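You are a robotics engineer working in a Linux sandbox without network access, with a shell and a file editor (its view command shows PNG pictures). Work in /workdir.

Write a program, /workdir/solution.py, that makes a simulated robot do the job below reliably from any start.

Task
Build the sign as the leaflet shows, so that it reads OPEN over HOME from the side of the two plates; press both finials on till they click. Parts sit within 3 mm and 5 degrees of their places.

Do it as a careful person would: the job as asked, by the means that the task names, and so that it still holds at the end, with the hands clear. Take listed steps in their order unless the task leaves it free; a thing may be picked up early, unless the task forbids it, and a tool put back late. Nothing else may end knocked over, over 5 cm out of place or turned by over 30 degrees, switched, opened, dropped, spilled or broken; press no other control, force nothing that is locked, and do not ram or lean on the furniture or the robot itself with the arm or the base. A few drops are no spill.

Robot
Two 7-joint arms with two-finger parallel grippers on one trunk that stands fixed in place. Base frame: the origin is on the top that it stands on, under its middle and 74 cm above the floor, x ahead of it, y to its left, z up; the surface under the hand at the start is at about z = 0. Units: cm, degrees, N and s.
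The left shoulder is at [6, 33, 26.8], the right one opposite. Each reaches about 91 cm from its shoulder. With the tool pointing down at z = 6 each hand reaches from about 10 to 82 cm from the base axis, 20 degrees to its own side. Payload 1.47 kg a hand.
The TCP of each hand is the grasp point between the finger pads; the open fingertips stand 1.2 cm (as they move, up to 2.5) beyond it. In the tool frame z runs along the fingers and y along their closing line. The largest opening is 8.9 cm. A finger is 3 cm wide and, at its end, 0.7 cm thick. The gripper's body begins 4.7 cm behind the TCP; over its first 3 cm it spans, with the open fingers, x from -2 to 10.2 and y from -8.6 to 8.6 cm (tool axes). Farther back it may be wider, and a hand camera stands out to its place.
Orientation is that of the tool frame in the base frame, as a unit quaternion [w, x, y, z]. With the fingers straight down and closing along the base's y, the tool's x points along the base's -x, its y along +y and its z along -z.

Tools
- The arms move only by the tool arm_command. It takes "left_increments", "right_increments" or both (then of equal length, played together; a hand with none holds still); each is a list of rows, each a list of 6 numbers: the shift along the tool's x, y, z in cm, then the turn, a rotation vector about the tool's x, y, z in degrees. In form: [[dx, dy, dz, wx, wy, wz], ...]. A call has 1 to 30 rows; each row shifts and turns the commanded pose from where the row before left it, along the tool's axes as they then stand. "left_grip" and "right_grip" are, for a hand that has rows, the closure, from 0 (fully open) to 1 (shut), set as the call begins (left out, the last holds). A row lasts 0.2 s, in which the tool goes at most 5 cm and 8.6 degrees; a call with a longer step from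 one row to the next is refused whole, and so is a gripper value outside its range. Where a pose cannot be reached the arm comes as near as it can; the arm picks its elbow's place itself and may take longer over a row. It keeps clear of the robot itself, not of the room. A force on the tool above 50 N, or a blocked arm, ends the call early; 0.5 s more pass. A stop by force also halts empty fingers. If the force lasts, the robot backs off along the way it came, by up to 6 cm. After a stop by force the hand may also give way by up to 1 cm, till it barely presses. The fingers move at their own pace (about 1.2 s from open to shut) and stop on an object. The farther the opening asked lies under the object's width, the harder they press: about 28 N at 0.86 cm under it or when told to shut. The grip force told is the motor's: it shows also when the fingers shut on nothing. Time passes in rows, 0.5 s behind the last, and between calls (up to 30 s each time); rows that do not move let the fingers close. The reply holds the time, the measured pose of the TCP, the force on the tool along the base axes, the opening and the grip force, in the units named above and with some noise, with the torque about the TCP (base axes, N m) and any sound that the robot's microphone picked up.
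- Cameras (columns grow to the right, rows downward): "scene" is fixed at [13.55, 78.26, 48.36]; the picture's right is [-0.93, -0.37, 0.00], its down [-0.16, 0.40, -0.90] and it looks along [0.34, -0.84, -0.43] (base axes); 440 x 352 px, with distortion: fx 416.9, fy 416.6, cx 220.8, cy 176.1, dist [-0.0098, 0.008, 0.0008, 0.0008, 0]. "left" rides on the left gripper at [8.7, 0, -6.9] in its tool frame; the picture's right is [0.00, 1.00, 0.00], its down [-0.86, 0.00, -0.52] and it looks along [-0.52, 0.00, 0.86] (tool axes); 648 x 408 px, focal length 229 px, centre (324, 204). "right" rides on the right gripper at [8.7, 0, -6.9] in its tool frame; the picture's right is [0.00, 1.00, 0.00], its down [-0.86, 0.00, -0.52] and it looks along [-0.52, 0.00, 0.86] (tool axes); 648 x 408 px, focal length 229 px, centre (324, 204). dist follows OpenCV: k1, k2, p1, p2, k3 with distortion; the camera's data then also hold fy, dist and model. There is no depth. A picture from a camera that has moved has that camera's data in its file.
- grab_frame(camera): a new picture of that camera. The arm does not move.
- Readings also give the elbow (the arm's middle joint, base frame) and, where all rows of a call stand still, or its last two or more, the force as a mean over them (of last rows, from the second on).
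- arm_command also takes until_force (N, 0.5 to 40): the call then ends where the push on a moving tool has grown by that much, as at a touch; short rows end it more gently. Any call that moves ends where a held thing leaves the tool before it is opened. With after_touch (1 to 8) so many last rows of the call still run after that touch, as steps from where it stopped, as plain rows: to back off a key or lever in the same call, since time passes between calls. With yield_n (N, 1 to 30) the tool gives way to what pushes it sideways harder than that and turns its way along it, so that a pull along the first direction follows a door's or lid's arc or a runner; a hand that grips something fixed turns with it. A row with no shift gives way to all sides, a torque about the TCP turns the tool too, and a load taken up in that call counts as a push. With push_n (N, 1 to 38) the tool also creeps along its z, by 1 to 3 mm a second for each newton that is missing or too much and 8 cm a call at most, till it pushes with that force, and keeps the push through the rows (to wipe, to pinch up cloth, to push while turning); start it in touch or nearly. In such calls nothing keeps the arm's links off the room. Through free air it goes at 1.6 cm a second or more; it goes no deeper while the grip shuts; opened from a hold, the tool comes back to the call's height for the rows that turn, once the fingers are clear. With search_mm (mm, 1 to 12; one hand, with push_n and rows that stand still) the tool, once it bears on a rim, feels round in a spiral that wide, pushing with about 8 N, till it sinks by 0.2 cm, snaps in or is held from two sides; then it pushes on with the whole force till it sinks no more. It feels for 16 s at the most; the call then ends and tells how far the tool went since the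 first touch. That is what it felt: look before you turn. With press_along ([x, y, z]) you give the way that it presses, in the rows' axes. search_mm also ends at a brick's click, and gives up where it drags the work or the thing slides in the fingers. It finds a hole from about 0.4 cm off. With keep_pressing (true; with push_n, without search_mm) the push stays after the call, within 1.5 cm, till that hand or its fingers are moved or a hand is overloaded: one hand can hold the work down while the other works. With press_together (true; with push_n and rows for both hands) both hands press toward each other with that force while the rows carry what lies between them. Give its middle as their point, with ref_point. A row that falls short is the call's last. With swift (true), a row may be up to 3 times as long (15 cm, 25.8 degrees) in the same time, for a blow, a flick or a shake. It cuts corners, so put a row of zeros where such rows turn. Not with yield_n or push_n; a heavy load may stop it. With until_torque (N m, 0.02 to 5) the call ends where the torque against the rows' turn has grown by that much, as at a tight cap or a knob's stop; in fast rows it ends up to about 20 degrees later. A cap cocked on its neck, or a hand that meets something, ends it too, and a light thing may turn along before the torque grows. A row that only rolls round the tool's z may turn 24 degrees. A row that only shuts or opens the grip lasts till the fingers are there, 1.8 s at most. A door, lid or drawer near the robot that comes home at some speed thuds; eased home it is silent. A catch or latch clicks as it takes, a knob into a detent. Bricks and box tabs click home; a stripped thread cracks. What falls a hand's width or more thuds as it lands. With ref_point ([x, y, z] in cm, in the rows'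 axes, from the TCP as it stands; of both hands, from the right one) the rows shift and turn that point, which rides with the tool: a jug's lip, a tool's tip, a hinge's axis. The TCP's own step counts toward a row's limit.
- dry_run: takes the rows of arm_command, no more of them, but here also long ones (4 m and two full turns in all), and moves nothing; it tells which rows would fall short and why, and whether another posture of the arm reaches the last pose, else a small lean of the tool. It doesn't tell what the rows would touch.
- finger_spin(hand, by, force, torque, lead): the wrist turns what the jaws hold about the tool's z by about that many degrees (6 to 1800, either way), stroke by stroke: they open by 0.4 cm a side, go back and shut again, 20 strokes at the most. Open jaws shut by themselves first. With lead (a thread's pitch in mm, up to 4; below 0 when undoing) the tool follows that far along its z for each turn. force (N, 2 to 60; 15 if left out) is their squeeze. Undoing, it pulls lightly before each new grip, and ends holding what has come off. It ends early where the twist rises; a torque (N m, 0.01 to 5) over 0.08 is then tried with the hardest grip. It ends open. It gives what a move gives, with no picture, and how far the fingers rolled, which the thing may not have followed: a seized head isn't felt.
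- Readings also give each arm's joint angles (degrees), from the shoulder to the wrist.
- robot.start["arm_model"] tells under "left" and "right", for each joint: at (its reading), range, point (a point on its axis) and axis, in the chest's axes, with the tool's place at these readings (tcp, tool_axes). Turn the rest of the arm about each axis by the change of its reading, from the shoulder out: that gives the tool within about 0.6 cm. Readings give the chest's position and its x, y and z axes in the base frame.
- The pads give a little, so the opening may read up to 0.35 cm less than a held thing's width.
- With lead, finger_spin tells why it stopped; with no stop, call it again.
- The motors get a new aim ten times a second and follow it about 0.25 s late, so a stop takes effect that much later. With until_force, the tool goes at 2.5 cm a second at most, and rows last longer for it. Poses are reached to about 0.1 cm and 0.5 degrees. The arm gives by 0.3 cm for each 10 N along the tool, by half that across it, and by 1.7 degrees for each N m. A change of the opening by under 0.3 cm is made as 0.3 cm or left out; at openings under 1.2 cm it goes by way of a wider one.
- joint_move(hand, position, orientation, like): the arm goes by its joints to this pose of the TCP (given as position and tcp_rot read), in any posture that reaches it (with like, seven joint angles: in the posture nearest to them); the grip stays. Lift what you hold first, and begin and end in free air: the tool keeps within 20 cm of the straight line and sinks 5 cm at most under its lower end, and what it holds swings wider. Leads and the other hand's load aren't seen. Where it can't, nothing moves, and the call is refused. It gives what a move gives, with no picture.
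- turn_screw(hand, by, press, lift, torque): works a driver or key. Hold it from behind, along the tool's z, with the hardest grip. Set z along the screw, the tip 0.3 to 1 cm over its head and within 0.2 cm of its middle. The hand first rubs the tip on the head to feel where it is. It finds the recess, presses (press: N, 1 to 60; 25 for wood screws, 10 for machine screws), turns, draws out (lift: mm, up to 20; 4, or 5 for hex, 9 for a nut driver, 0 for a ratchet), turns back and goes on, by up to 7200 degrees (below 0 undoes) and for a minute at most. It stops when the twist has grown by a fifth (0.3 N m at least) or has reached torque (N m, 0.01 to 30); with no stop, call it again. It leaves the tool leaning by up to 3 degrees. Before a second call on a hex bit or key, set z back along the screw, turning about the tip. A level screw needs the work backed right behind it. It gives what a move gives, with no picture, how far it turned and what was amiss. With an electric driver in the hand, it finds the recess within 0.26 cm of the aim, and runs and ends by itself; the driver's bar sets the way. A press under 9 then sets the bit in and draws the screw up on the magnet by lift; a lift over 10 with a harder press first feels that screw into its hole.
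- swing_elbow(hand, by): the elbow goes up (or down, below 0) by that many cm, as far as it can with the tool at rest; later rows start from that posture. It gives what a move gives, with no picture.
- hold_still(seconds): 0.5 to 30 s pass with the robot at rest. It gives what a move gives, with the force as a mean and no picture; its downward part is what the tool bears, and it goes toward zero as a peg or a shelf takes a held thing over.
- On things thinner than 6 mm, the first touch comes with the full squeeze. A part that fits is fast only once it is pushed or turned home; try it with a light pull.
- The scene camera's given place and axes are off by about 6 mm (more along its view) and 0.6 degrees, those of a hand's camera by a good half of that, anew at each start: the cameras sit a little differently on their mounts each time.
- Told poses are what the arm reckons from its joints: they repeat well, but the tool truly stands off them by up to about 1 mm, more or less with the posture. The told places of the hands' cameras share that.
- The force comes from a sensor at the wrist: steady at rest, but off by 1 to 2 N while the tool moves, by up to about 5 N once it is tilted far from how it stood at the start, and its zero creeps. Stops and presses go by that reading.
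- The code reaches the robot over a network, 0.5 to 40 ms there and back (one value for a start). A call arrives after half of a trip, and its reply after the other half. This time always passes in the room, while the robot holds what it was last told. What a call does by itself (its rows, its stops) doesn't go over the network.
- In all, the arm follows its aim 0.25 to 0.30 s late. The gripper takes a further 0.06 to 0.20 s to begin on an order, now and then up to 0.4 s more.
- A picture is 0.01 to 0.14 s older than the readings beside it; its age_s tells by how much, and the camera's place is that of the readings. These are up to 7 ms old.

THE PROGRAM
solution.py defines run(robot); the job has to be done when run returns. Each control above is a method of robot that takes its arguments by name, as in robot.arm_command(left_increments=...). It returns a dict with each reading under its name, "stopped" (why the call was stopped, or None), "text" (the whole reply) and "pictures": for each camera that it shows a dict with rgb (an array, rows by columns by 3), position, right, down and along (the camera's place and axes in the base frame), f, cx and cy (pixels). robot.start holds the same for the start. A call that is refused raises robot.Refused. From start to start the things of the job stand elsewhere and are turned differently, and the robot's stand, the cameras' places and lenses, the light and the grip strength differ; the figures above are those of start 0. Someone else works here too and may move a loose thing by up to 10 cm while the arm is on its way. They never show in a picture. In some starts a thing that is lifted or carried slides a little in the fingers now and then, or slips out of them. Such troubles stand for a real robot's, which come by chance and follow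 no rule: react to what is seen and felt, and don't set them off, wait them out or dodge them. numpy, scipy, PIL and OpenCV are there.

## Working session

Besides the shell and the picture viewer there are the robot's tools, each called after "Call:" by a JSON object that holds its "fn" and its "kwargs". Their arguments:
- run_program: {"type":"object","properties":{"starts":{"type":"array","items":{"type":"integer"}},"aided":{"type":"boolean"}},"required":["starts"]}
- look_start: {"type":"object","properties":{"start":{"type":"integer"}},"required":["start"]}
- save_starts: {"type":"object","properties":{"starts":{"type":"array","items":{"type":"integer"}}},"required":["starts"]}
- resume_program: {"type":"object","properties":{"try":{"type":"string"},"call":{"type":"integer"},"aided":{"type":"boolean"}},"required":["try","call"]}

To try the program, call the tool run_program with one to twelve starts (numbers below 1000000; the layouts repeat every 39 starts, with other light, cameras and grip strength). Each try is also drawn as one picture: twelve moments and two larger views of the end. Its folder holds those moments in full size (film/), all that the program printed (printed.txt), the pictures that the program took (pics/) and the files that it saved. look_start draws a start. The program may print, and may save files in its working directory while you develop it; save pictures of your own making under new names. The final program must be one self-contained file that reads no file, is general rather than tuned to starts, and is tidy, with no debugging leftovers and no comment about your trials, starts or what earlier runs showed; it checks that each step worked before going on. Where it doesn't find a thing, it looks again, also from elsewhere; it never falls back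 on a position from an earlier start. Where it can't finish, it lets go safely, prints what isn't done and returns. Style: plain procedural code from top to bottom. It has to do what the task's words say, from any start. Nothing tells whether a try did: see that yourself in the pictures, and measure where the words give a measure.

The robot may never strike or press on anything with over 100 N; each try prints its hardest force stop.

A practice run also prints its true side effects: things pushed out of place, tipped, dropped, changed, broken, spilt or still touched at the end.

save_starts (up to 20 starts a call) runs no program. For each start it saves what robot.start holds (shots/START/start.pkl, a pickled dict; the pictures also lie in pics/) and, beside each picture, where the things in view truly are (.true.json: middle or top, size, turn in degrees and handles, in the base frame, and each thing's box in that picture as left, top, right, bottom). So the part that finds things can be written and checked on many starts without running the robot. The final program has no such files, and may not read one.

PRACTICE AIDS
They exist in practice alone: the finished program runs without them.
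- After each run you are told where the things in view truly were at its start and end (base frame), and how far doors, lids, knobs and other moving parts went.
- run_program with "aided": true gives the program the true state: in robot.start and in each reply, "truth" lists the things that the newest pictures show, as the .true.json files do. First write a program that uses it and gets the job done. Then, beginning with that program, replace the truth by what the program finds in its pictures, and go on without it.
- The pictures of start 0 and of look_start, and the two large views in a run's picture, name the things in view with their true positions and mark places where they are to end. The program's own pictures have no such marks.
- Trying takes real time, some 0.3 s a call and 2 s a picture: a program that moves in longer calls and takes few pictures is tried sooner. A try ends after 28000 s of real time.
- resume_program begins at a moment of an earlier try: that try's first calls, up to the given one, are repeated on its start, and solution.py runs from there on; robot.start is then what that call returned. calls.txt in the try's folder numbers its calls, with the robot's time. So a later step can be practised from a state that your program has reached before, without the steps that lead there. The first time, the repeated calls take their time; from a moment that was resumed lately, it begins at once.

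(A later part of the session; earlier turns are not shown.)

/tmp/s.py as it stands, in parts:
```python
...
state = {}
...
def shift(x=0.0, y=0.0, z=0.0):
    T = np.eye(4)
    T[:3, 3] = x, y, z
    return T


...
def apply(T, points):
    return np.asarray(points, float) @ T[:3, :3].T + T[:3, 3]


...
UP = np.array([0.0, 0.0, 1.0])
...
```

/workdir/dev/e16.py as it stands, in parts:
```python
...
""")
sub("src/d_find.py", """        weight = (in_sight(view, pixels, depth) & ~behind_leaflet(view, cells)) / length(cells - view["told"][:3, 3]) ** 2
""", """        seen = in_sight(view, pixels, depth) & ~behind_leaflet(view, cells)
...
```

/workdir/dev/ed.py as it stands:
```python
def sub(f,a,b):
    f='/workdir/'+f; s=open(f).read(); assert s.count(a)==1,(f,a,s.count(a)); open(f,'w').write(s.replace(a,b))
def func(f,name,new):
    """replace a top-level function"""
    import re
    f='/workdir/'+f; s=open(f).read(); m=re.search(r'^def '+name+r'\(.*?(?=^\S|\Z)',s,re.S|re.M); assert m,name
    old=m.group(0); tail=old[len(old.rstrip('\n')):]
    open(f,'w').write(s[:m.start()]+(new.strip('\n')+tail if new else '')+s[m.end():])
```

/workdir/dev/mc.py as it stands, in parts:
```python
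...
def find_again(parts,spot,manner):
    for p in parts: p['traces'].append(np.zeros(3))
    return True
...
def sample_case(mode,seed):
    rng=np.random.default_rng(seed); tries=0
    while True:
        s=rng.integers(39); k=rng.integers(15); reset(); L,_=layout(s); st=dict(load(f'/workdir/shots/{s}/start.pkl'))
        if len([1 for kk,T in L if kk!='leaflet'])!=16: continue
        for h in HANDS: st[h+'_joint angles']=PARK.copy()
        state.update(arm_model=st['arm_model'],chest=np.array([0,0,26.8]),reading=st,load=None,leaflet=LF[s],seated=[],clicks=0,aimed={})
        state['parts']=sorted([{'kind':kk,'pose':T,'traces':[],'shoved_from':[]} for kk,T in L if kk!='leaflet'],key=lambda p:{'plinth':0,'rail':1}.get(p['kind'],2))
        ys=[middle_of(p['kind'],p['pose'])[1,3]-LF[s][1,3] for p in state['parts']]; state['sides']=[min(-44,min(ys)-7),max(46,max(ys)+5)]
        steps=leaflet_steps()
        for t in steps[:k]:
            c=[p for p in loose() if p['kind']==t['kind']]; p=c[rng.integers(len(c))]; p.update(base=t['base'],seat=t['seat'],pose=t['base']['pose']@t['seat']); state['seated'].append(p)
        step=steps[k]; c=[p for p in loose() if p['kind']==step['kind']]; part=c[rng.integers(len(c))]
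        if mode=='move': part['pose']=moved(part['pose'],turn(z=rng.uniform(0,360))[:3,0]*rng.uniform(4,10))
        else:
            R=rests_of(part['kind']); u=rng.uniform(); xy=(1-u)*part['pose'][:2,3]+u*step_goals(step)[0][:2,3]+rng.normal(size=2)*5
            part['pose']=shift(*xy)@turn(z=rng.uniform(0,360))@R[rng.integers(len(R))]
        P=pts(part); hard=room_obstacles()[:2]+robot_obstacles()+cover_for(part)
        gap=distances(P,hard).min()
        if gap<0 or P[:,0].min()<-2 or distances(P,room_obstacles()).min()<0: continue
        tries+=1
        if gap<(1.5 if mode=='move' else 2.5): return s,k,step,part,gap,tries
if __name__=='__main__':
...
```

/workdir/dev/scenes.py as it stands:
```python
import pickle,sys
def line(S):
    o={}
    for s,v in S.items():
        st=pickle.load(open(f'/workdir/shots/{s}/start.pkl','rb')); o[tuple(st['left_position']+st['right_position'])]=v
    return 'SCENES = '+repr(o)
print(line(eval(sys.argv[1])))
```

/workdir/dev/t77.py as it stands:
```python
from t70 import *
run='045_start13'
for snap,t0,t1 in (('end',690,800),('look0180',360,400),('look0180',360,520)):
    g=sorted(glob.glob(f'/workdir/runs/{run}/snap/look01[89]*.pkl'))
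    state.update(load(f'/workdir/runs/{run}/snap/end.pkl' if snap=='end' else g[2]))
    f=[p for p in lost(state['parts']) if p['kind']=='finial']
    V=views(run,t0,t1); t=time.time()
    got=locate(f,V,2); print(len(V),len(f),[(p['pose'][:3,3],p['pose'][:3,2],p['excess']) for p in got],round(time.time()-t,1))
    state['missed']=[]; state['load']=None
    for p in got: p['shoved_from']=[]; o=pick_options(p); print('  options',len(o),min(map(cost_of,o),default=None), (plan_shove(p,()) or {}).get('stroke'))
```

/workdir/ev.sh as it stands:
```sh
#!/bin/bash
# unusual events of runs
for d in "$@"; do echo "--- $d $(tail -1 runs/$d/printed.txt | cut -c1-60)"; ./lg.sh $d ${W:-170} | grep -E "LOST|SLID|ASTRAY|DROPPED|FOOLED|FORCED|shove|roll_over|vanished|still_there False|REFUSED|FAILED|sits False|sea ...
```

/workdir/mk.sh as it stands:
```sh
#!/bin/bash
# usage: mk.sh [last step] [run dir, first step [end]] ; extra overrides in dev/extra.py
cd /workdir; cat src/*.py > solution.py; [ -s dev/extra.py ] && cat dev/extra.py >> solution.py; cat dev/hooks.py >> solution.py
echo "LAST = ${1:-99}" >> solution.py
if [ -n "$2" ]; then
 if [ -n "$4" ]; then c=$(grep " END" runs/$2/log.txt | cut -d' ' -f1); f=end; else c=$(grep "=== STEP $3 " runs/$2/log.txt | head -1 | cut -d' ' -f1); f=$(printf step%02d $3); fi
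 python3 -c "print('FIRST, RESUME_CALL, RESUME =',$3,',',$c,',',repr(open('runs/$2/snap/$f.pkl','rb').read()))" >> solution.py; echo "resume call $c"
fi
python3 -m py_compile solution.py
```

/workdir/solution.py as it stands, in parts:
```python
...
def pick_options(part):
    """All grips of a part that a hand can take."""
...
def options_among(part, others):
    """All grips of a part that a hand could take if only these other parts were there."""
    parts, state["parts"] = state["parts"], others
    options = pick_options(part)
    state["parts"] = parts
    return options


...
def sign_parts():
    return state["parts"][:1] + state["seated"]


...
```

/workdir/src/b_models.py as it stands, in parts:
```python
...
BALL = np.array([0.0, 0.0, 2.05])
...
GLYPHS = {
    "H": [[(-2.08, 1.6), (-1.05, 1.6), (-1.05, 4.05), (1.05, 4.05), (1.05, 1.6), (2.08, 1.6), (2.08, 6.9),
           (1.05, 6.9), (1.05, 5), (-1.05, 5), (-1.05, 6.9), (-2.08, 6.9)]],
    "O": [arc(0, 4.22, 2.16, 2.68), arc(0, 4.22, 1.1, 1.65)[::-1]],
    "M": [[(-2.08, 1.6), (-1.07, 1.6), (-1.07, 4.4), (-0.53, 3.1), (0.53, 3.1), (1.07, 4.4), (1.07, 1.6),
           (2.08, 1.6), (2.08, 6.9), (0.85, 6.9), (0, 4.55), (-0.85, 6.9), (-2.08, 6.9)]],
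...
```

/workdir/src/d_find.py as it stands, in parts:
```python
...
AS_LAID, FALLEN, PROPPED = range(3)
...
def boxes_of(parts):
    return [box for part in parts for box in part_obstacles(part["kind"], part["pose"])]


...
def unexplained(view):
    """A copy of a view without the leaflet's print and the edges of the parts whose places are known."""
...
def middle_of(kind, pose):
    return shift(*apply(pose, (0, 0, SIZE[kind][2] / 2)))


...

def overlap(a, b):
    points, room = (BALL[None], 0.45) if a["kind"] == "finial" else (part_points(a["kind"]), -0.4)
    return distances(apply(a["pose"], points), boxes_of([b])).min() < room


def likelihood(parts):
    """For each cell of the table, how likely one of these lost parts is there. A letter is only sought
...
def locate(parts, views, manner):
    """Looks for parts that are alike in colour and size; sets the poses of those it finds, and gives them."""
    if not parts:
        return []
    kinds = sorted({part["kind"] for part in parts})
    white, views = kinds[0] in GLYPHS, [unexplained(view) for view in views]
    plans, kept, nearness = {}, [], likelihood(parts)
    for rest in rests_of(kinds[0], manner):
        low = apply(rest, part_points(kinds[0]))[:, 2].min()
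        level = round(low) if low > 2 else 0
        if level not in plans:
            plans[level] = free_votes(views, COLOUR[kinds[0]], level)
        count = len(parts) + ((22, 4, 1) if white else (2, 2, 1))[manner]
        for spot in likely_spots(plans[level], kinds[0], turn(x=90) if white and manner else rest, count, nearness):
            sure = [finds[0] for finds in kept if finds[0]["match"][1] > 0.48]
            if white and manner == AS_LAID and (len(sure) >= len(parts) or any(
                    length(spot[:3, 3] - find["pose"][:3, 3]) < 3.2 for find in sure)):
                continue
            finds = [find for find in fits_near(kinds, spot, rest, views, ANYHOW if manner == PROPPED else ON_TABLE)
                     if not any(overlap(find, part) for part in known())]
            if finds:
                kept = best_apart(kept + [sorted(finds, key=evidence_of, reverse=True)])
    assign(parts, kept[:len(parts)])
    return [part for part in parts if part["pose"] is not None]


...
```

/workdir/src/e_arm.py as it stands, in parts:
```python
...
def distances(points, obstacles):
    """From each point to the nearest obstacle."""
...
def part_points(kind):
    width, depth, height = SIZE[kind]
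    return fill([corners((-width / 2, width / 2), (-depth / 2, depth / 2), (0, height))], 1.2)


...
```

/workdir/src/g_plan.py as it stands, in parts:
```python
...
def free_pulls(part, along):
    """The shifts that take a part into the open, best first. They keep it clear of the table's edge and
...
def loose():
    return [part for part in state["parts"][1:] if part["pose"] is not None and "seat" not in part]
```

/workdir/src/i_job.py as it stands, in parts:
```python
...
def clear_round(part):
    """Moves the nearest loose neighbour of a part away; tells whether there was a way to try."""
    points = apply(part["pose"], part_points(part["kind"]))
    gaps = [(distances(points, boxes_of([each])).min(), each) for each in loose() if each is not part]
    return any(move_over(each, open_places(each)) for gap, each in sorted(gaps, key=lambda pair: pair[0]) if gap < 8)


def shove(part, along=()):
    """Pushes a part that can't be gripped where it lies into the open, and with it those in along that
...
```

View /workdir/view/p.png

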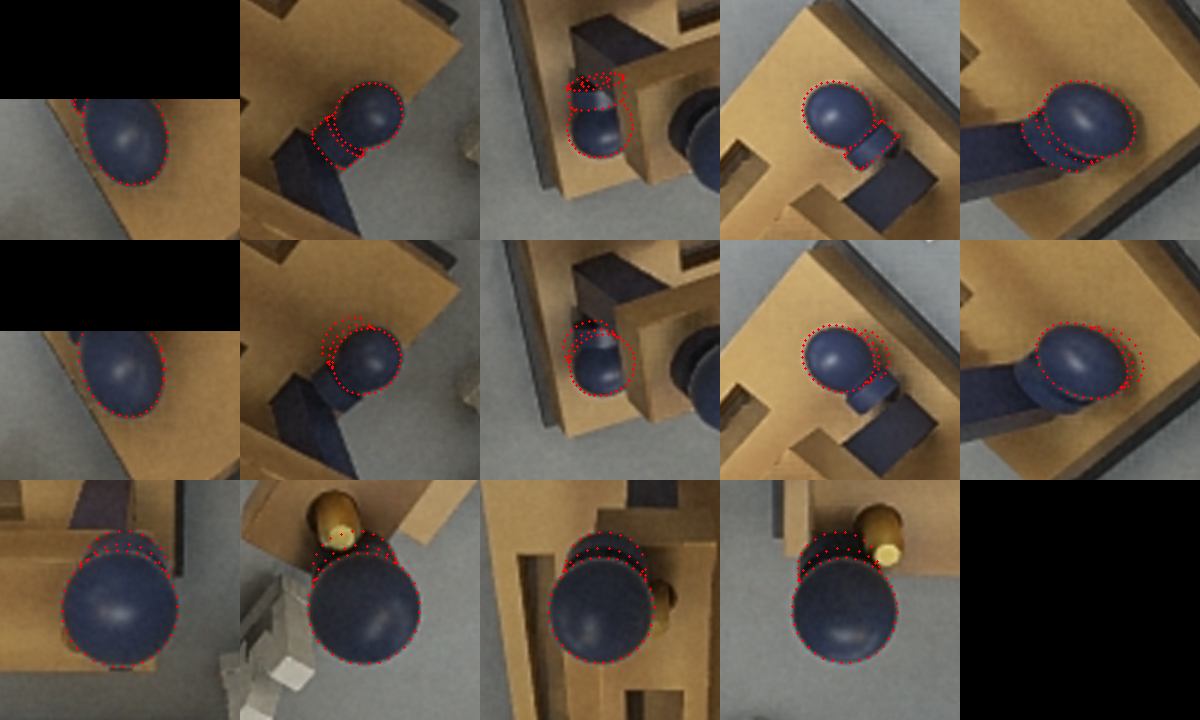

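```bash
cd /workdir/dev && python3 - <<'E'
from ed import *
D="src/d_find.py"
func(D,"overlap",'''
def overlap(a, b):
    points, room = (np.array([BALL, 0.8 * UP]), 0.25) if a["kind"] == "finial" else (part_points(a["kind"]), -0.4)
    return distances(apply(a["pose"], points), boxes_of([b])).min() < room
''')
sub(D,'''    white, views = kinds[0] in GLYPHS, [unexplained(view) for view in views]
    plans, kept, nearness = {}, [], likelihood(parts)
''','''    white, plans, kept, nearness = kinds[0] in GLYPHS, {}, [], likelihood(parts)
    if manner == AS_LAID or white or kinds == ["rail"]:
        views = [unexplained(view) for view in views]
''')
E
export OMP_NUM_THREADS=1 OPENBLAS_NUM_THREADS=1; python3 t77.py;  wc -l /tmp/m2.txt /tmp/d2.txt; grep -h -E "FAIL|Error" /tmp/m2.txt | cut -c1-200; cat /tmp/d2.txt | cut -c1-300; python3 - <<'E'
from mc import *
s,k,step,part,gap,tries=sample_case('drop',13); print(s,k,part['kind'],part['pose'],gap)
E
```

```text
24 1 [(array([39.254,  2.49 ,  4.018]), array([-0.993,  0.076,  0.09 ]), 0.2574023790967214)] 43.8
  options 0 None [ -9.59  -16.633   0.   ]
5 1 [(array([39.297,  3.074, 12.999]), array([ 0.008, -0.007,  1.   ]), 0.37724789812950094)] 34.6
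  options 67 3.0569083167234363 [-16.591  -9.663   0.   ]
29 1 [(array([39.3  ,  3.082, 12.986]), array([ 0.009, -0.01 ,  1.   ]), 0.37414798298090884)] 31.8
  options 67 3.0565875347991036 [-16.591  -9.663   0.   ]
  27 /tmp/m2.txt
   1 /tmp/d2.txt
  28 total
13 OK   L33 k3 E [31.3 18.8  3.4] [ 0.  0. -1.] O 1.1 n5 720s shove7 [O1] [E8] [E4] E0
33 3 E [[ 0.159 -0.987 -0.    31.349]
 [-0.987 -0.159 -0.    18.777]
 [ 0.     0.    -1.     6.9  ]
 [ 0.     0.     0.     1.   ]] 1.0693757967964472
```

```bash
cd /workdir/dev && pkill -f "mc.py drop"; python3 - <<'E'
s=open('mc.py').read()
s=s.replace("@R[rng.integers(len(R))]","@R[rng.choice(len(R),p=np.array({6:[.15,.35,0,.35,.075,.075],3:[.7,.15,.15] if part['kind']=='finial' else [.7,.3,0],2:[.95,.05]}[len(R)]))]\n            if mode=='plinth': part['pose']=shift(*apply(state['parts'][0]['pose'],(rng.uniform(-17,17),rng.uniform(-5.5,5.5),0))[:2]-middle_of(part['kind'],part['pose'])[:2,3],3.01)@part['pose']")
s=s.replace("(1.5 if mode=='move' else 2.5)","(1.5 if mode=='move' else 2.5) and not (mode=='plinth' and part['kind']=='rail')")
open('mc.py','w').write(s)
E
export OMP_NUM_THREADS=1 OPENBLAS_NUM_THREADS=1; (timeout 1700 python3 mc.py drop 14 300 > /tmp/d2.txt 2>&1 &) ; sleep 570; wc -l /tmp/m2.txt /tmp/d2.txt; grep -h -E "FAIL|Error" /tmp/m2.txt /tmp/d2.txt | cut -c1-200
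```

```text
  44 /tmp/m2.txt
  11 /tmp/d2.txt
  55 total
78 FAIL L24 k13 day [ 66.8 -22.    1.8] [0. 0. 1.] leaflet 0.4 n2 142s 
```

```bash
sleep 575; wc -l /tmp/m2.txt /tmp/d2.txt; grep -h -E "FAIL|Error" /tmp/m2.txt /tmp/d2.txt | cut -c1-200
```

```text
  116 /tmp/m2.txt
   30 /tmp/d2.txt
  146 total
78 FAIL L24 k13 day [ 66.8 -22.    1.8] [0. 0. 1.] leaflet 0.4 n2 142s 
```

```bash
sleep 500; wc -l /tmp/m2.txt /tmp/d2.txt; grep -h -E "FAIL|Error|shove.*shove|shove\+" /tmp/m2.txt /tmp/d2.txt | cut -c1-200
```

```text
  163 /tmp/m2.txt
   57 /tmp/d2.txt
  220 total
78 FAIL L24 k13 day [ 66.8 -22.    1.8] [0. 0. 1.] leaflet 0.4 n2 142s 
79 OK   L26 k6 rail [29.8 -8.7  1.1] [0. 0. 1.] finial 0.3 n10 301s [fi8] shove5 shove2 shove1 shove4 ra0
```

```bash
cd /workdir/dev && pkill -f "mc.py"; export OMP_NUM_THREADS=1 OPENBLAS_NUM_THREADS=1; awk '{for(i=1;i<=NF;i++) if($i ~ /^n[0-9]+$/){s+=substr($i,2);n++}} END{print n,s}' /tmp/m1.txt /tmp/m2.txt;  awk '{for(i=1;i<=NF;i++) if($i ~ /^n[0-9]+$/){s+=substr($i,2);n++}} END{print n,s}' /tmp/d2.txt; grep -c shove /tmp/m2.txt /tmp/d2.txt; (timeout 1100 python3 mc.py plinth 0 300 > /tmp/p1.txt 2>&1 &); python3 - <<'E'
from mc import *
s,k,step,part,gap,tries=sample_case('move',78); print(part['pose'],state['leaflet'],state['sides'],[(p['kind'],p['pose'][:2,3]) for p in loose()]); print(free_pulls(part,()))
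E
(timeout 1000 python3 mc.py plinth 300 600 > /tmp/p2.txt 2>&1 &); sleep 540; cut -c1-150 /tmp/p1.txt /tmp/p2.txt
```

```text
214 1229
57 138
/tmp/m2.txt:11
/tmp/d2.txt:1
[[  0.695  -0.719   0.     66.776]
 [  0.719   0.695   0.    -21.971]
 [  0.      0.      1.      0.   ]
 [  0.      0.      0.      1.   ]] [[-0.008  1.     0.    50.958]
 [-1.    -0.008  0.     1.535]
 [ 0.    -0.     1.    -0.   ]
 [ 0.     0.     0.     1.   ]] [-44, 52.365185028914375] [('day', array([ 66.776, -21.971])), ('time', array([13.8,  8.3]))]
[[ -4.848  -8.746   0.   ]
 [ -6.947  -7.193   0.   ]
 [ -2.424  -4.373   0.   ]
 [-12.504 -12.948   0.   ]
 [ -3.473  -3.597   0.   ]
 [  0.087  -4.999  -0.   ]
 [  0.175  -9.998  -0.   ]]
0 OK   L20 k5 post [ 35.4 -37.6   3.9] [-1.  0.  0.] plinth 0.0 n1 4s po8
1 OK   L34 k14 time [ 37.3 -10.8   3.8] [ 0. -1.  0.] plinth 0.0 n1 68s [ti14] [ti5] ti2
2 OK   L1 k4 post [ 41.1 -31.5   3.9] [-1.  0.  0.] plinth 0.0 n1 43s [po0] po4 [po4] po5
3 OK   L34 k14 time [35.8  9.9  3.8] [0. 1. 0.] plinth 0.0 n1 81s shove37 [ti5] [ti5] ti2
4 OK   L11 k10 P [36.  -7.9  5.2] [1. 0. 0.] plinth 0.0 n1 89s [P10] [P4] P0
5 OK   L26 k12 N [44.  11.5  6.5] [0. 0. 1.] plinth 0.0 n1 1s N8
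6 OK   L17 k3 E [ 43.2 -16.4   5.2] [-1.  0.  0.] plinth 0.0 n1 27s [E7] E0
7 OK   L7 k14 time [44.7 -8.3  6.5] [-1.  0.  0.] plinth 0.0 n1 40s shove16 [ti5] ti2
8 OK   L28 k4 post [ 37.1 -22.6   3.9] [-1.  0.  0.] plinth 0.0 n1 5s po8
9 OK   L8 k8 finial [41.  15.4  4.7] [0. 0. 1.] plinth 0.0 n1 2s fi5
10 OK   L26 k10 P [37.2  4.7  6.5] [0. 0. 1.] H 0.0 n1 115s shove15 shove15 shove15 shove7 shove16 shove55 P0
11 OK   L5 k1 O [39.5 10.   6.5] [0. 0. 1.] plinth 0.0 n1 8s O4
12 OK   L21 k2 M [ 43.1 -48.1   5.2] [1. 0. 0.] plinth 0.0 n1 21s [M7] M0
13 OK   L34 k12 N [ 46.9 -17.3   6.5] [0. 0. 1.] plinth 0.0 n1 20s [N13] N0
14 OK   L0 k2 M [ 39.7 -20.    6.5] [0. 0. 1.] plinth 0.0 n2 13s M3
300 OK   L11 k4 post [38.   3.8  3.9] [-1.  0.  0.] plinth 0.0 n1 14s po5 po7
301 FAIL L13 k14 time [35.4 -2.8  3.8] [0. 1. 0.] plinth 0.0 n1 64s 
302 OK   L36 k0 H [ 41.1 -13.9   5.2] [-1.  0.  0.] plinth 0.0 n1 41s [H6] H0
303 OK   L36 k0 H [37.7  9.4  6.5] [0. 0. 1.] plinth 0.0 n1 18s H3
304 OK   L25 k5 post [33.1 -1.4  3.9] [-1.  0.  0.] plinth 0.0 n1 4s po7
305 OK   L12 k5 post [41.6  2.6  3.9] [-1.  0.  0.] plinth 0.0 n1 3s po11
306 OK   L37 k0 H [34.6 -1.9  6.5] [0. 0. 1.] plinth 0.0 n1 16s H3
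307 OK   L2 k5 post [39.6 -8.6  3.9] [-1.  0.  0.] plinth 0.0 n1 1s po7
308 OK   L32 k3 E [ 38.7 -12.9   6.5] [0. 0. 1.] plinth 0.0 n1 11s E6
309 OK   L28 k14 time [ 33.  -19.2   6.5] [1. 0. 0.] plinth 0.0 n1 75s [ti4] [ti5] ti4
310 OK   L11 k3 E [38.   1.4  5.2] [1. 0. 0.] plinth 0.0 n1 20s [E10] E1
311 OK   L13 k2 M [35.5  1.2  5.2] [1. 0. 0.] plinth 0.0 n1 28s [M7] M0
312 OK   L9 k0 H [41.2  7.1  5.2] [-1.  0.  0.] plinth 0.0 n1 33s [H6] H0
313 OK   L22 k14 time [ 34.7 -41.7   6.5] [-1.  0.  0.] plinth 0.0 n1 75s shove16 [ti6] [ti5] ti3
314 OK   L22 k0 H [ 33.1 -50.6   5.2] [-1.  0.  0.] plinth 0.0 n1 23s [H6] H1
315 OK   L15 k0 H [36.6 -6.6  5.2] [-1.  0.  0.] plinth 0.0 n1 31s [H7] H0
316 OK   L3 k5 post [27.9 11.7  3.9] [-1.  0.  0.] plinth 0.0 n1 5s po8
317 OK   L31 k0 H [36.5 -4.9  5.2] [1. 0. 0.] plinth 0.0 n1 42s [H7] H1
318 OK   L22 k5 post [ 24.9 -50.9   3.9] [-1.  0.  0.] plinth 0.0 n1 6s po9
```

```bash
cd /workdir/dev && pkill -f mc.py; python3 - <<'E'
from ed import *
func("src/i_job.py","free_up",'''
def free_up(part):
    """Tries to make a way to grip a part: by moving what crowds it, by shoving it, or else by one
    more look at how it lies. Tells whether there was a way to try."""
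    crowded = len(options_among(part, sign_parts())) > len(pick_options(part))
    if crowded and clear_round(part) or shove(part) or clear_round(part) or shove(part, loose()):
        return True
    worth_a_look = len(part["traces"]) < 3
    if worth_a_look:
        find_again([part], part["pose"][:3, 3], AS_LAID)
    return worth_a_look
''')
E
cd /workdir; grep -h FAIL /tmp/p1.txt /tmp/p2.txt; cat /tmp/p1.txt /tmp/p2.txt | wc -l; W=140 ./ev.sh 045_start111 | head -20
./mk.sh; python3 dev/scenes.py '{10:{"only":[5,6,7,8,9]},12:{"only":[5,6,7,8,9],"seatdrop":{"finial":1}},13:{"only":[5,6,7,8,9],"seatdrop":{"finial":1}},14:{"only":[5,6,7,8,9],"seatdrop":{"finial":1}},19:{"only":[5,6,7,10,11],"seatdrop":{"white":1}},20:{"only":[5,6,7,12,13],"seatdrop":{"white":1}},21:{"only":[3,4,5,6],"seatdrop":{"post":1}},22:{"only":[5,6,7,14,15],"seatdrop":{"day":1,"time":1}},23:{"only":[2,3,5,6,7,14,15],"drop":{"day":1,"time":1}},24:{"only":[1,2,3,4],"seatdrop":{"white":0.7}}}' >> solution.py; python3 -m py_compile solution.py; awk 'length>120' src/*.py
```

```text
301 FAIL L13 k14 time [35.4 -2.8  3.8] [0. 1. 0.] plinth 0.0 n1 64s 
36
--- 045_start111 {} The sign is built.
27 t42 find_sign True
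146 t288 see_held 0.69 moved [ 0.06 -0.01 0.34][ 0. 0.5 -0. ] SLID 
295 t543 move_over finial True
310 t572 travel FAILED right [ 56.6 -20.9 0.1 146.2 -34.4 41.2 74.7] -> [ 7.23 11.05 -0.09 111.18 22.88 91.37 30.75]
310 t572 holding LOST finial gap 0.0 at [33.39 -1.92 21.82]
329 t614 give_up_load None
329 t614 move_over finial False
344 t663 see_held 0.69 moved [0.28 0.02 0.37][-0. 0.2 0.1] SLID 
348 t671 move_over O True
348 t671 clear_round finial True
368 t708 move_over finial True
543 t971 feel_into_groove False
566 t1001 give_up_load None
```

Call:
{"fn": "run_program", "kwargs": {"starts": [10,12,13,14,19,20,21,22,23,24]}}

```text
start 10: the program ran to its end; ended at 396 s after 220 calls; force stops 0; side effects: none; picture: runs/046_start10/film.png
truly, at the start (base frame, cm): sign plinth middle [39.3, -10.8, 1.5], turned -86.0 degrees; letter rail middle [27.9, -8.1, 1.1], turned -90.0 degrees; block letter middle [51.1, -14.7, 3.4], turned 15.0 degrees; block letter middle [5.7, 18.8, 3.4], turned -126.0 degrees; block letter middle [28.5, 14.2, 3.4], turned 62.0 degrees; block letter middle [11.9, -2.3, 3.4], turned -4.0 degrees; block letter middle [50.5, 8.8, 3.4], turned -80.0 degrees; block letter middle [33.5, 32.2, 3.4], turned 43.0 degrees; block letter middle [62.9, 22.3, 3.4], turned 123.0 degrees; block letter middle [37.0, 17.3, 3.4], turned -40.0 degrees; sign post middle [39.6, -38.0, 0.9], turned 77.0 degrees; sign post middle [48.9, -39.2, 0.9], turned 70.0 degrees; day plate middle [22.2, -33.8, 1.8], turned 143.0 degrees; time plate middle [21.6, -11.4, 1.8], turned 46.0 degrees; ball finial middle [59.4, -35.6, 1.3], turned -138.0 degrees; ball finial middle [65.8, -38.4, 1.3], turned -39.0 degrees
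truly, at the end (base frame, cm): sign plinth middle [39.3, -10.8, 1.5], turned -86.0 degrees; letter rail middle [40.9, -10.6, 11.9], turned -86.0 degrees; block letter middle [51.1, -14.7, 3.4], turned 15.0 degrees; block letter middle [5.7, 18.8, 3.4], turned -126.0 degrees; block letter middle [28.5, 14.2, 3.4], turned 62.0 degrees; block letter middle [11.9, -2.3, 3.4], turned -4.0 degrees; block letter middle [50.5, 8.8, 3.4], turned -80.0 degrees; block letter middle [33.5, 32.2, 3.4], turned 43.0 degrees; block letter middle [62.9, 22.3, 3.4], turned 123.0 degrees; block letter middle [37.0, 17.3, 3.4], turned -40.0 degrees; sign post middle [39.8, 4.3, 7.9], turned 95.0 degrees; sign post middle [42.0, -25.7, 7.9], turned 95.0 degrees; day plate middle [22.2, -33.8, 1.8], turned 143.0 degrees; time plate middle [21.6, -11.4, 1.8], turned 46.0 degrees; ball finial middle [42.0, -25.7, 14.8], turned -12.0 degrees; ball finial middle [39.8, 4.3, 14.8], turned 50.0 degrees
{'only': [5, 6, 7, 8, 9]} The sign is built.

start 12: the program ran to its end; ended at 1251 s after 832 calls; force stops 0; side effects: none; picture: runs/046_start12/film.png
truly, at the start (base frame, cm): sign plinth middle [37.0, -3.2, 1.5], turned -89.0 degrees; letter rail middle [26.2, -5.0, 1.1], turned -90.0 degrees; block letter middle [47.0, 27.7, 3.4], turned -150.0 degrees; block letter middle [25.9, 20.8, 3.4], turned 176.0 degrees; block letter middle [41.0, 28.2, 3.4], turned -74.0 degrees; block letter middle [38.1, 21.2, 3.4], turned -102.0 degrees; block letter middle [18.9, 25.7, 3.4], turned 65.0 degrees; block letter middle [31.9, 28.6, 3.4], turned 56.0 degrees; block letter middle [48.0, 8.0, 3.4], turned -104.0 degrees; block letter middle [15.3, 19.1, 3.4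], turned 138.0 degrees; sign post middle [50.8, -26.1, 0.9], turned 102.0 degrees; sign post middle [46.1, -29.9, 0.9], turned 90.0 degrees; day plate middle [18.5, -9.7, 1.8], turned -68.0 degrees; time plate middle [39.6, -29.1, 1.8], turned -180.0 degrees; ball finial middle [20.6, -26.1, 1.3], turned 57.0 degrees; ball finial middle [52.0, -37.5, 1.3], turned -158.0 degrees
truly, at the end (base frame, cm): sign plinth middle [37.0, -3.2, 1.5], turned -89.0 degrees; letter rail middle [38.7, -3.1, 11.9], turned -89.0 degrees; block letter middle [47.0, 27.7, 3.4], turned -150.0 degrees; block letter middle [25.9, 20.8, 3.4], turned 176.0 degrees; block letter middle [41.0, 28.2, 3.4], turned -74.0 degrees; block letter middle [38.2, 22.2, 3.4], turned -102.0 degrees; block letter middle [18.9, 25.7, 3.4], turned 65.0 degrees; block letter middle [31.9, 28.6, 3.4], turned 56.0 degrees; block letter middle [48.0, 8.0, 3.4], turned -104.0 degrees; block letter middle [15.3, 19.1, 3.4], turned 138.0 degrees; sign post middle [38.4, 11.9, 7.9], turned 1.0 degrees; sign post middle [38.9, -18.2, 7.9], turned 91.0 degrees; day plate middle [18.5, -9.7, 1.8], turned -68.0 degrees; time plate middle [50.2, 22.1, 1.8], turned 0.0 degrees; ball finial middle [38.9, -18.2, 14.8], turned -134.0 degrees; ball finial middle [38.4, 11.9, 14.8], turned 109.0 degrees
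{'only': [5, 6, 7, 8, 9], 'seatdrop': {'finial': 1}} The sign is built.

start 13: the program ran to its end; ended at 639 s after 365 calls; force stops 0; side effects: none; picture: runs/046_start13/film.png
truly, at the start (base frame, cm): sign plinth middle [39.0, -13.0, 1.5], turned -90.0 degrees; letter rail middle [27.3, -8.5, 1.1], turned -90.0 degrees; block letter middle [49.3, -11.5, 3.4], turned -130.0 degrees; block letter middle [17.8, 6.5, 3.4], turned -15.0 degrees; block letter middle [36.5, 12.1, 3.4], turned -94.0 degrees; block letter middle [49.8, 9.2, 3.4], turned 103.0 degrees; block letter middle [41.5, 17.7, 3.4], turned 39.0 degrees; block letter middle [15.9, -8.7, 3.4], turned 155.0 degrees; block letter middle [49.8, 18.4, 3.4], turned 96.0 degrees; block letter middle [34.4, 20.7, 3.4], turned -22.0 degrees; sign post middle [39.0, -42.5, 0.9], turned 89.0 degrees; sign post middle [52.9, -42.3, 0.9], turned 100.0 degrees; day plate middle [21.0, -19.5, 1.8], turned 111.0 degrees; time plate middle [51.1, -19.4, 1.8], turned 96.0 degrees; ball finial middle [26.8, -47.1, 1.3], turned -116.0 degrees; ball finial middle [25.9, -37.5, 1.3], turned 99.0 degrees
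truly, at the end (base frame, cm): sign plinth middle [39.0, -13.0, 1.5], turned -90.0 degrees; letter rail middle [40.6, -13.0, 11.9], turned 90.0 degrees; block letter middle [49.3, -11.5, 3.4], turned -130.0 degrees; block letter middle [17.8, 6.5, 3.4], turned -15.0 degrees; block letter middle [36.5, 12.1, 3.4], turned -94.0 degrees; block letter middle [49.8, 9.2, 3.4], turned 103.0 degrees; block letter middle [41.5, 17.7, 3.4], turned 39.0 degrees; block letter middle [15.9, -8.7, 3.4], turned 155.0 degrees; block letter middle [49.8, 18.4, 3.4], turned 96.0 degrees; block letter middle [34.4, 20.7, 3.4], turned -22.0 degrees; sign post middle [40.6, -28.0, 7.9], turned -90.0 degrees; sign post middle [40.6, 2.0, 7.9], turned -90.0 degrees; day plate middle [41.8, 28.0, 1.8], turned -120.0 degrees; time plate middle [51.1, -19.4, 1.8], turned 96.0 degrees; ball finial middle [40.6, 2.0, 14.8], turned -105.0 degrees; ball finial middle [40.6, -27.9, 14.8], turned 75.0 degrees
{'only': [5, 6, 7, 8, 9], 'seatdrop': {'finial': 1}} The sign is built.

start 14: the program ran to its end; ended at 703 s after 370 calls; force stops 0; side effects: none; picture: runs/046_start14/film.png
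truly, at the start (base frame, cm): sign plinth middle [38.5, -16.3, 1.5], turned -90.0 degrees; letter rail middle [26.9, -19.7, 1.1], turned -91.0 degrees; block letter middle [54.1, 19.6, 3.4], turned -35.0 degrees; block letter middle [45.9, 22.7, 3.4], turned -82.0 degrees; block letter middle [32.0, 11.0, 3.4], turned -121.0 degrees; block letter middle [20.4, 17.3, 3.4], turned -145.0 degrees; block letter middle [49.3, -9.1, 3.4], turned 109.0 degrees; block letter middle [38.6, 9.7, 3.4], turned -46.0 degrees; block letter middle [21.7, 3.3, 3.4], turned 28.0 degrees; block letter middle [20.4, 27.1, 3.4], turned -39.0 degrees; sign post middle [40.0, -43.5, 0.9], turned 90.0 degrees; sign post middle [55.1, -41.9, 0.9], turned 109.0 degrees; time plate middle [13.2, -13.5, 1.8], turned -22.0 degrees; ball finial middle [35.1, -41.4, 1.3], turned -124.0 degrees; ball finial middle [49.6, -27.6, 1.3], turned -15.0 degrees; sign leaflet middle [64.3, -12.2, 13.3], turned -89.0 degrees
truly, at the end (base frame, cm): sign plinth middle [38.5, -16.3, 1.5], turned -90.0 degrees; letter rail middle [40.1, -16.3, 11.9], turned 91.0 degrees; block letter middle [54.1, 19.6, 3.4], turned -35.0 degrees; block letter middle [45.9, 22.7, 3.4], turned -82.0 degrees; block letter middle [28.9, 15.5, 0.8], turned -150.0 degrees; block letter middle [36.0, 24.0, 3.4], turned 60.0 degrees; block letter middle [49.3, -9.1, 3.4], turned 109.0 degrees; block letter middle [38.7, 10.1, 3.4], turned -40.0 degrees; block letter middle [48.0, 11.9, 3.4], turned -30.0 degrees; block letter middle [20.4, 27.1, 3.4], turned -39.0 degrees; sign post middle [40.2, -31.3, 7.9], turned -90.0 degrees; sign post middle [40.0, -1.3, 7.9], turned 90.0 degrees; day plate middle [18.9, -35.4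, 1.8], turned -72.0 degrees; time plate middle [13.2, -13.5, 1.8], turned -22.0 degrees; ball finial middle [40.2, -31.3, 14.8], turned 46.0 degrees; ball finial middle [40.0, -1.4, 14.8], turned -164.0 degrees
{'only': [5, 6, 7, 8, 9], 'seatdrop': {'finial': 1}} The sign is built.

start 19: the program ran to its end; ended at 884 s after 426 calls; force stops 0; side effects: none; picture: runs/046_start19/film.png
truly, at the start (base frame, cm): sign plinth middle [36.9, -25.3, 1.5], turned -93.0 degrees; letter rail middle [20.9, -27.7, 1.1], turned 84.0 degrees; block letter middle [27.7, 2.0, 3.4], turned 119.0 degrees; block letter middle [34.7, -1.1, 3.4], turned -164.0 degrees; block letter middle [14.2, 16.6, 3.4], turned -179.0 degrees; block letter middle [10.4, 11.4, 3.4], turned 31.0 degrees; block letter middle [40.9, 20.7, 3.4], turned 4.0 degrees; block letter middle [48.1, 4.3, 3.4], turned -169.0 degrees; block letter middle [10.2, -6.2, 3.4], turned 127.0 degrees; block letter middle [18.1, -6.1, 3.4], turned -169.0 degrees; sign post middle [42.2, -53.1, 0.9], turned 90.0 degrees; sign post middle [50.1, -51.5, 0.9], turned 97.0 degrees; day plate middle [32.4, -49.4, 1.8], turned -143.0 degrees; ball finial middle [50.6, -41.0, 1.3], turned 112.0 degrees; ball finial middle [48.5, -30.6, 1.3], turned -120.0 degrees; sign leaflet middle [64.6, -20.1, 13.3], turned -89.0 degrees
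truly, at the end (base frame, cm): sign plinth middle [36.9, -25.3, 1.5], turned -93.0 degrees; letter rail middle [38.6, -25.4, 11.9], turned 88.0 degrees; block letter middle [27.7, 2.0, 3.4], turned 119.0 degrees; block letter middle [39.0, -16.1, 14.8], turned 88.0 degrees; block letter middle [14.2, 16.6, 3.4], turned -179.0 degrees; block letter middle [10.4, 11.4, 3.4], turned 31.0 degrees; block letter middle [47.1, -19.7, 0.8], turned -3.0 degrees; block letter middle [38.7, -22.2, 14.8], turned -92.0 degrees; block letter middle [10.2, -6.2, 3.4], turned 127.0 degrees; block letter middle [18.1, -6.1, 3.4], turned -169.0 degrees; sign post middle [37.8, -40.4, 7.9], turned -93.0 degrees; sign post middle [39.2, -10.4, 7.9], turned -93.0 degrees; day plate middle [32.4, -49.4, 1.8], turned -143.0 degrees; time plate middle [8.9, -44.5, 1.8], turned 41.0 degrees; ball finial middle [50.9, -40.8, 1.3], turned 42.0 degrees; ball finial middle [48.5, -30.6, 1.3], turned -120.0 degrees
{'only': [5, 6, 7, 10, 11], 'seatdrop': {'white': 1}} The sign is built.

start 20: the program ran to its end; ended at 1454 s after 586 calls; force stops 0; side effects: none; picture: runs/046_start20/film.png
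truly, at the start (base frame, cm): sign plinth middle [39.8, -33.3, 1.5], turned -88.0 degrees; letter rail middle [19.7, -31.7, 1.1], turned -73.0 degrees; block letter middle [50.7, -25.9, 3.4], turned -137.0 degrees; block letter middle [27.1, -11.0, 3.4], turned 108.0 degrees; block letter middle [28.8, 8.7, 3.4], turned -163.0 degrees; block letter middle [45.0, -10.3, 3.4], turned 86.0 degrees; block letter middle [38.7, -10.0, 3.4], turned 102.0 degrees; block letter middle [13.1, -11.5, 3.4], turned -139.0 degrees; block letter middle [60.3, -1.1, 3.4], turned 45.0 degrees; block letter middle [36.0, 1.7, 3.4], turned -2.0 degrees; sign post middle [51.0, -56.6, 0.9], turned 84.0 degrees; sign post middle [44.5, -64.3, 0.9], turned 80.0 degrees; day plate middle [8.0, -59.6, 1.8], turned 26.0 degrees; time plate middle [29.9, -56.8, 1.8], turned -122.0 degrees; ball finial middle [51.2, -33.9, 1.3], turned 162.0 degrees; ball finial middle [23.2, -60.1, 1.3], turned -173.0 degrees
truly, at the end (base frame, cm): sign plinth middle [39.8, -33.3, 1.5], turned -88.0 degrees; letter rail middle [41.5, -33.3, 11.9], turned -88.0 degrees; block letter middle [50.7, -25.9, 3.4], turned -137.0 degrees; block letter middle [27.1, -11.0, 3.4], turned 108.0 degrees; block letter middle [28.8, 8.7, 3.4], turned -163.0 degrees; block letter middle [41.7, -36.4, 14.8], turned -88.0 degrees; block letter middle [38.7, -10.0, 3.4], turned 102.0 degrees; block letter middle [13.1, -11.5, 3.4], turned -139.0 degrees; block letter middle [52.5, -43.7, 0.8], turned 180.0 degrees; block letter middle [41.2, -43.2, 16.4], turned -95.0 degrees; sign post middle [40.8, -18.3, 7.9], turned -178.0 degrees; sign post middle [42.1, -48.2, 7.9], turned 92.0 degrees; day plate middle [8.0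, -59.6, 1.8], turned 26.0 degrees; time plate middle [31.8, -58.0, 0.8], turned -122.0 degrees; ball finial middle [51.5, -29.1, 1.3], turned -79.0 degrees; ball finial middle [23.2, -60.1, 1.3], turned -173.0 degrees
{'only': [5, 6, 7, 12, 13], 'seatdrop': {'white': 1}} 9, in follow
    leg = next((leg for leg in legs[:3] if joint_move(hand, leg)), None)
  File "solution.py", line 1199, in <genexpr>
    leg = next((leg for leg in legs[:3] if joint_move(hand, leg)), None)
                                           ~~~~~~~~~~^^^^^^^^^^^
  File "solution.py", line 1178, in joint_move
    call("joint_move", hand=hand, position=pose[:3, 3].tolist(), orientation=[w, x, y, z], like=q.tolist())
    ~~~~^^^^^^^^^^^^^^^^^^^^^^^^^^^^^^^^^^^^^^^^^^^^^^^^^^^^^^^^^^^^^^^^^^^^^^^^^^^^^^^^^^^^^^^^^^^^^^^^^^^
  File "solution.py", line 1047, in call
    state["reading"] = getattr(state["robot"], control)(**arguments)
                       ~~~~~~~~~~~~~~~~~~~~~~~~~~~~~~~~^^^^^^^^^^^^^
  File "solution.py", line 2326, in g
    if state["reading"]["clock"] > CAP: raise TimeoutError("cap")
                                        ^^^^^^^^^^^^^^^^^^^^^^^^^
TimeoutError: cap

start 21: the program ran to its end; ended at 598 s after 293 calls; force stops 0; side effects: none; picture: runs/046_start21/film.png
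truly, at the start (base frame, cm): sign plinth middle [39.0, -43.0, 1.5], turned -90.0 degrees; letter rail middle [16.3, -58.3, 1.1], turned 94.0 degrees; block letter middle [50.4, -19.2, 3.4], turned 12.0 degrees; block letter middle [38.6, -21.7, 3.4], turned 4.0 degrees; block letter middle [11.4, -3.0, 3.4], turned -78.0 degrees; block letter middle [26.3, -16.7, 3.4], turned -145.0 degrees; block letter middle [12.0, -19.7, 3.4], turned 62.0 degrees; block letter middle [18.8, -9.3, 3.4], turned -57.0 degrees; block letter middle [60.8, -14.7, 3.4], turned -127.0 degrees; block letter middle [43.7, -12.6, 3.4], turned 164.0 degrees; sign post middle [40.6, -70.5, 0.9], turned 94.0 degrees; sign post middle [49.1, -73.2, 0.9], turned 91.0 degrees; day plate middle [27.3, -52.7, 1.8], turned -117.0 degrees; time plate middle [22.5, -70.4, 1.8], turned -74.0 degrees; ball finial middle [28.0, -69.0, 1.3], turned 27.0 degrees; ball finial middle [48.9, -44.9, 1.3], turned 55.0 degrees
truly, at the end (base frame, cm): sign plinth middle [39.1, -43.0, 1.5], turned -90.0 degrees; letter rail middle [16.3, -58.3, 1.1], turned 94.0 degrees; block letter middle [49.5, -14.6, 0.8], turned 11.0 degrees; block letter middle [37.7, -18.9, 3.4], turned 94.0 degrees; block letter middle [40.7, -46.0, 4.8], turned -90.0 degrees; block letter middle [40.6, -52.3, 4.8], turned -90.0 degrees; block letter middle [12.0, -19.7, 3.4], turned 62.0 degrees; block letter middle [18.8, -9.3, 3.4], turned -57.0 degrees; block letter middle [60.8, -14.7, 3.4], turned -127.0 degrees; block letter middle [43.7, -12.6, 3.4], turned 164.0 degrees; sign post middle [40.7, -58.0, 7.9], turned 0.0 degrees; sign post middle [40.8, -28.0, 7.9], turned 90.0 degrees; day plate middle [27.3, -52.7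, 1.8], turned -117.0 degrees; time plate middle [22.5, -70.4, 1.8], turned -74.0 degrees; ball finial middle [28.2, -69.3, 1.3], turned -43.0 degrees; ball finial middle [48.9, -44.9, 1.3], turned 55.0 degrees
{'only': [3, 4, 5, 6], 'seatdrop': {'post': 1}} The sign is built.

start 22: the program ran to its end; ended at 931 s after 445 calls; force stops 0; side effects: none; picture: runs/046_start22/film.png
truly, at the start (base frame, cm): sign plinth middle [29.9, -41.3, 1.5], turned -90.0 degrees; letter rail middle [17.0, -40.0, 1.1], turned -99.0 degrees; block letter middle [28.5, -10.0, 3.4], turned 55.0 degrees; block letter middle [39.6, -4.0, 3.4], turned -84.0 degrees; block letter middle [40.7, -18.5, 3.4], turned -95.0 degrees; block letter middle [3.2, -7.7, 3.4], turned 163.0 degrees; block letter middle [20.9, -16.7, 3.4], turned 154.0 degrees; block letter middle [17.2, -9.7, 3.4], turned 70.0 degrees; block letter middle [2.6, -48.3, 3.4], turned -162.0 degrees; block letter middle [33.0, -16.5, 3.4], turned -132.0 degrees; sign post middle [41.4, -73.9, 0.9], turned 101.0 degrees; sign post middle [25.8, -72.2, 0.9], turned 65.0 degrees; day plate middle [6.9, -65.6, 1.8], turned 118.0 degrees; time plate middle [41.0, -60.3, 1.8], turned -125.0 degrees; ball finial middle [15.2, -77.9, 1.3], turned -122.0 degrees; ball finial middle [41.0, -53.2, 1.3], turned 58.0 degrees
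truly, at the end (base frame, cm): sign plinth middle [29.9, -41.3, 1.5], turned -90.0 degrees; letter rail middle [31.6, -41.4, 11.9], turned -90.0 degrees; block letter middle [28.5, -10.0, 3.4], turned 55.0 degrees; block letter middle [39.6, -4.0, 3.4], turned -84.0 degrees; block letter middle [40.7, -18.5, 3.4], turned -95.0 degrees; block letter middle [3.2, -7.7, 3.4], turned 163.0 degrees; block letter middle [20.9, -16.7, 3.4], turned 154.0 degrees; block letter middle [17.2, -9.7, 3.4], turned 70.0 degrees; block letter middle [2.6, -48.3, 3.4], turned -162.0 degrees; block letter middle [33.0, -16.5, 3.4], turned -132.0 degrees; sign post middle [31.5, -56.3, 7.9], turned 90.0 degrees; sign post middle [31.5, -26.3, 7.9], turned 90.0 degrees; day plate middle [26.3, -36.8, 3.2], turned -90.0 degrees; time plate middle [26.3, -48.3, 3.2], turned -90.0 degrees; ball finial middle [15.2, -77.9, 1.3], turned -122.0 degrees; ball finial middle [41.0, -53.2, 1.3], turned 58.0 degrees
{'only': [5, 6, 7, 14, 15], 'seatdrop': {'day': 1, 'time': 1}} The sign is built.

start 23: the program ran to its end; ended at 878 s after 409 calls; force stops 0; side effects: none; picture: runs/046_start23/film.png
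truly, at the start (base frame, cm): sign plinth middle [35.8, 2.5, 1.5], turned -89.0 degrees; letter rail middle [25.3, 5.9, 1.1], turned -88.0 degrees; block letter middle [45.8, 16.4, 3.4], turned -74.0 degrees; block letter middle [41.0, 27.9, 3.4], turned -115.0 degrees; block letter middle [18.6, 12.9, 3.4], turned 26.0 degrees; block letter middle [1.1, 24.1, 3.4], turned -162.0 degrees; block letter middle [49.3, 25.4, 3.4], turned -63.0 degrees; block letter middle [42.2, 38.5, 3.4], turned -113.0 degrees; block letter middle [9.6, 0.3, 3.4], turned 154.0 degrees; block letter middle [31.7, 36.2, 3.4], turned -40.0 degrees; sign post middle [24.7, -23.9, 0.9], turned 63.0 degrees; sign post middle [45.3, -24.5, 0.9], turned 87.0 degrees; day plate middle [17.3, -26.8, 1.8], turned -97.0 degrees; time plate middle [15.2, -11.1, 1.8], turned -28.0 degrees; ball finial middle [37.0, -22.6, 1.3], turned 72.0 degrees; ball finial middle [53.1, -29.0, 1.3], turned 179.0 degrees
truly, at the end (base frame, cm): sign plinth middle [35.8, 2.5, 1.5], turned -89.0 degrees; letter rail middle [37.4, 2.5, 11.9], turned 91.0 degrees; block letter middle [45.8, 16.4, 3.4], turned -74.0 degrees; block letter middle [41.0, 27.9, 3.4], turned -115.0 degrees; block letter middle [37.5, -0.5, 4.8], turned 91.0 degrees; block letter middle [1.1, 24.1, 3.4], turned -162.0 degrees; block letter middle [37.4, 5.7, 4.8], turned -89.0 degrees; block letter middle [42.2, 38.5, 3.4], turned -113.0 degrees; block letter middle [9.6, 0.3, 3.4], turned 154.0 degrees; block letter middle [31.7, 36.2, 3.4], turned -40.0 degrees; sign post middle [37.6, -12.5, 7.9], turned 91.0 degrees; sign post middle [37.2, 17.6, 7.9], turned 1.0 degrees; day plate middle [32.1, 6.9, 3.2], turned -89.0 degrees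; time plate middle [32.3, -4.5, 3.2], turned -89.0 degrees; ball finial middle [37.4, -22.7, 1.3], turned 2.0 degrees; ball finial middle [53.1, -29.0, 1.3], turned 179.0 degrees
{'only': [2, 3, 5, 6, 7, 14, 15], 'drop': {'day': 1, 'time': 1}} The sign is built.

start 24: the program ran to its end; ended at 1109 s after 422 calls; force stops 0; side effects: none; picture: runs/046_start24/film.png
truly, at the start (base frame, cm): sign plinth middle [35.8, 3.1, 1.5], turned -89.0 degrees; letter rail middle [22.2, 0.5, 1.1], turned -93.0 degrees; block letter middle [14.0, 48.9, 3.4], turned 13.0 degrees; block letter middle [6.8, 16.9, 3.4], turned 57.0 degrees; block letter middle [49.0, 37.2, 3.4], turned -80.0 degrees; block letter middle [36.8, 24.8, 3.4], turned -173.0 degrees; block letter middle [38.1, 35.7, 3.4], turned -68.0 degrees; block letter middle [24.0, 20.8, 3.4], turned 31.0 degrees; block letter middle [20.1, 31.8, 3.4], turned -92.0 degrees; block letter middle [15.9, 23.6, 3.4], turned 125.0 degrees; sign post middle [24.0, -25.2, 0.9], turned 108.0 degrees; sign post middle [35.9, -25.1, 0.9], turned 109.0 degrees; day plate middle [61.8, -26.3, 1.8], turned 46.0 degrees; time plate middle [13.8, 8.3, 1.8], turned -174.0 degrees; ball finial middle [48.2, -30.0, 1.3], turned -77.0 degrees; ball finial middle [44.0, -20.1, 1.3], turned 153.0 degrees
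truly, at the end (base frame, cm): sign plinth middle [35.8, 3.1, 1.5], turned -89.0 degrees; letter rail middle [22.2, 0.5, 1.1], turned -93.0 degrees; block letter middle [37.3, 12.4, 4.8], turned -89.0 degrees; block letter middle [37.3, 6.3, 4.8], turned 91.0 degrees; block letter middle [37.3, -3.4, 6.4], turned 138.0 degrees; block letter middle [36.1, 29.5, 0.8], turned -174.0 degrees; block letter middle [42.6, 6.5, 2.8], turned 82.0 degrees; block letter middle [24.0, 20.8, 3.4], turned 31.0 degrees; block letter middle [20.1, 31.8, 3.4], turned -92.0 degrees; block letter middle [15.9, 23.6, 3.4], turned 125.0 degrees; sign post middle [24.0, -25.2, 0.9], turned 108.0 degrees; sign post middle [35.9, -25.1, 0.9], turned 109.0 degrees; day plate middle [61.8, -26.3, 1.8], turned 46.0 degrees; time plate middle [13.8, 8.3, 1.8], turned -174.0 degrees; ball finial middle [48.2, -30.0, 1.3], turned -77.0 degrees; ball finial middle [44.0, -20.1, 1.3], turned 153.0 degrees
{'only': [1, 2, 3, 4], 'seatdrop': {'white': 0.7}} Not done: M, E, post, post, rail, finial, finial, O, P, E, N, day, time
```

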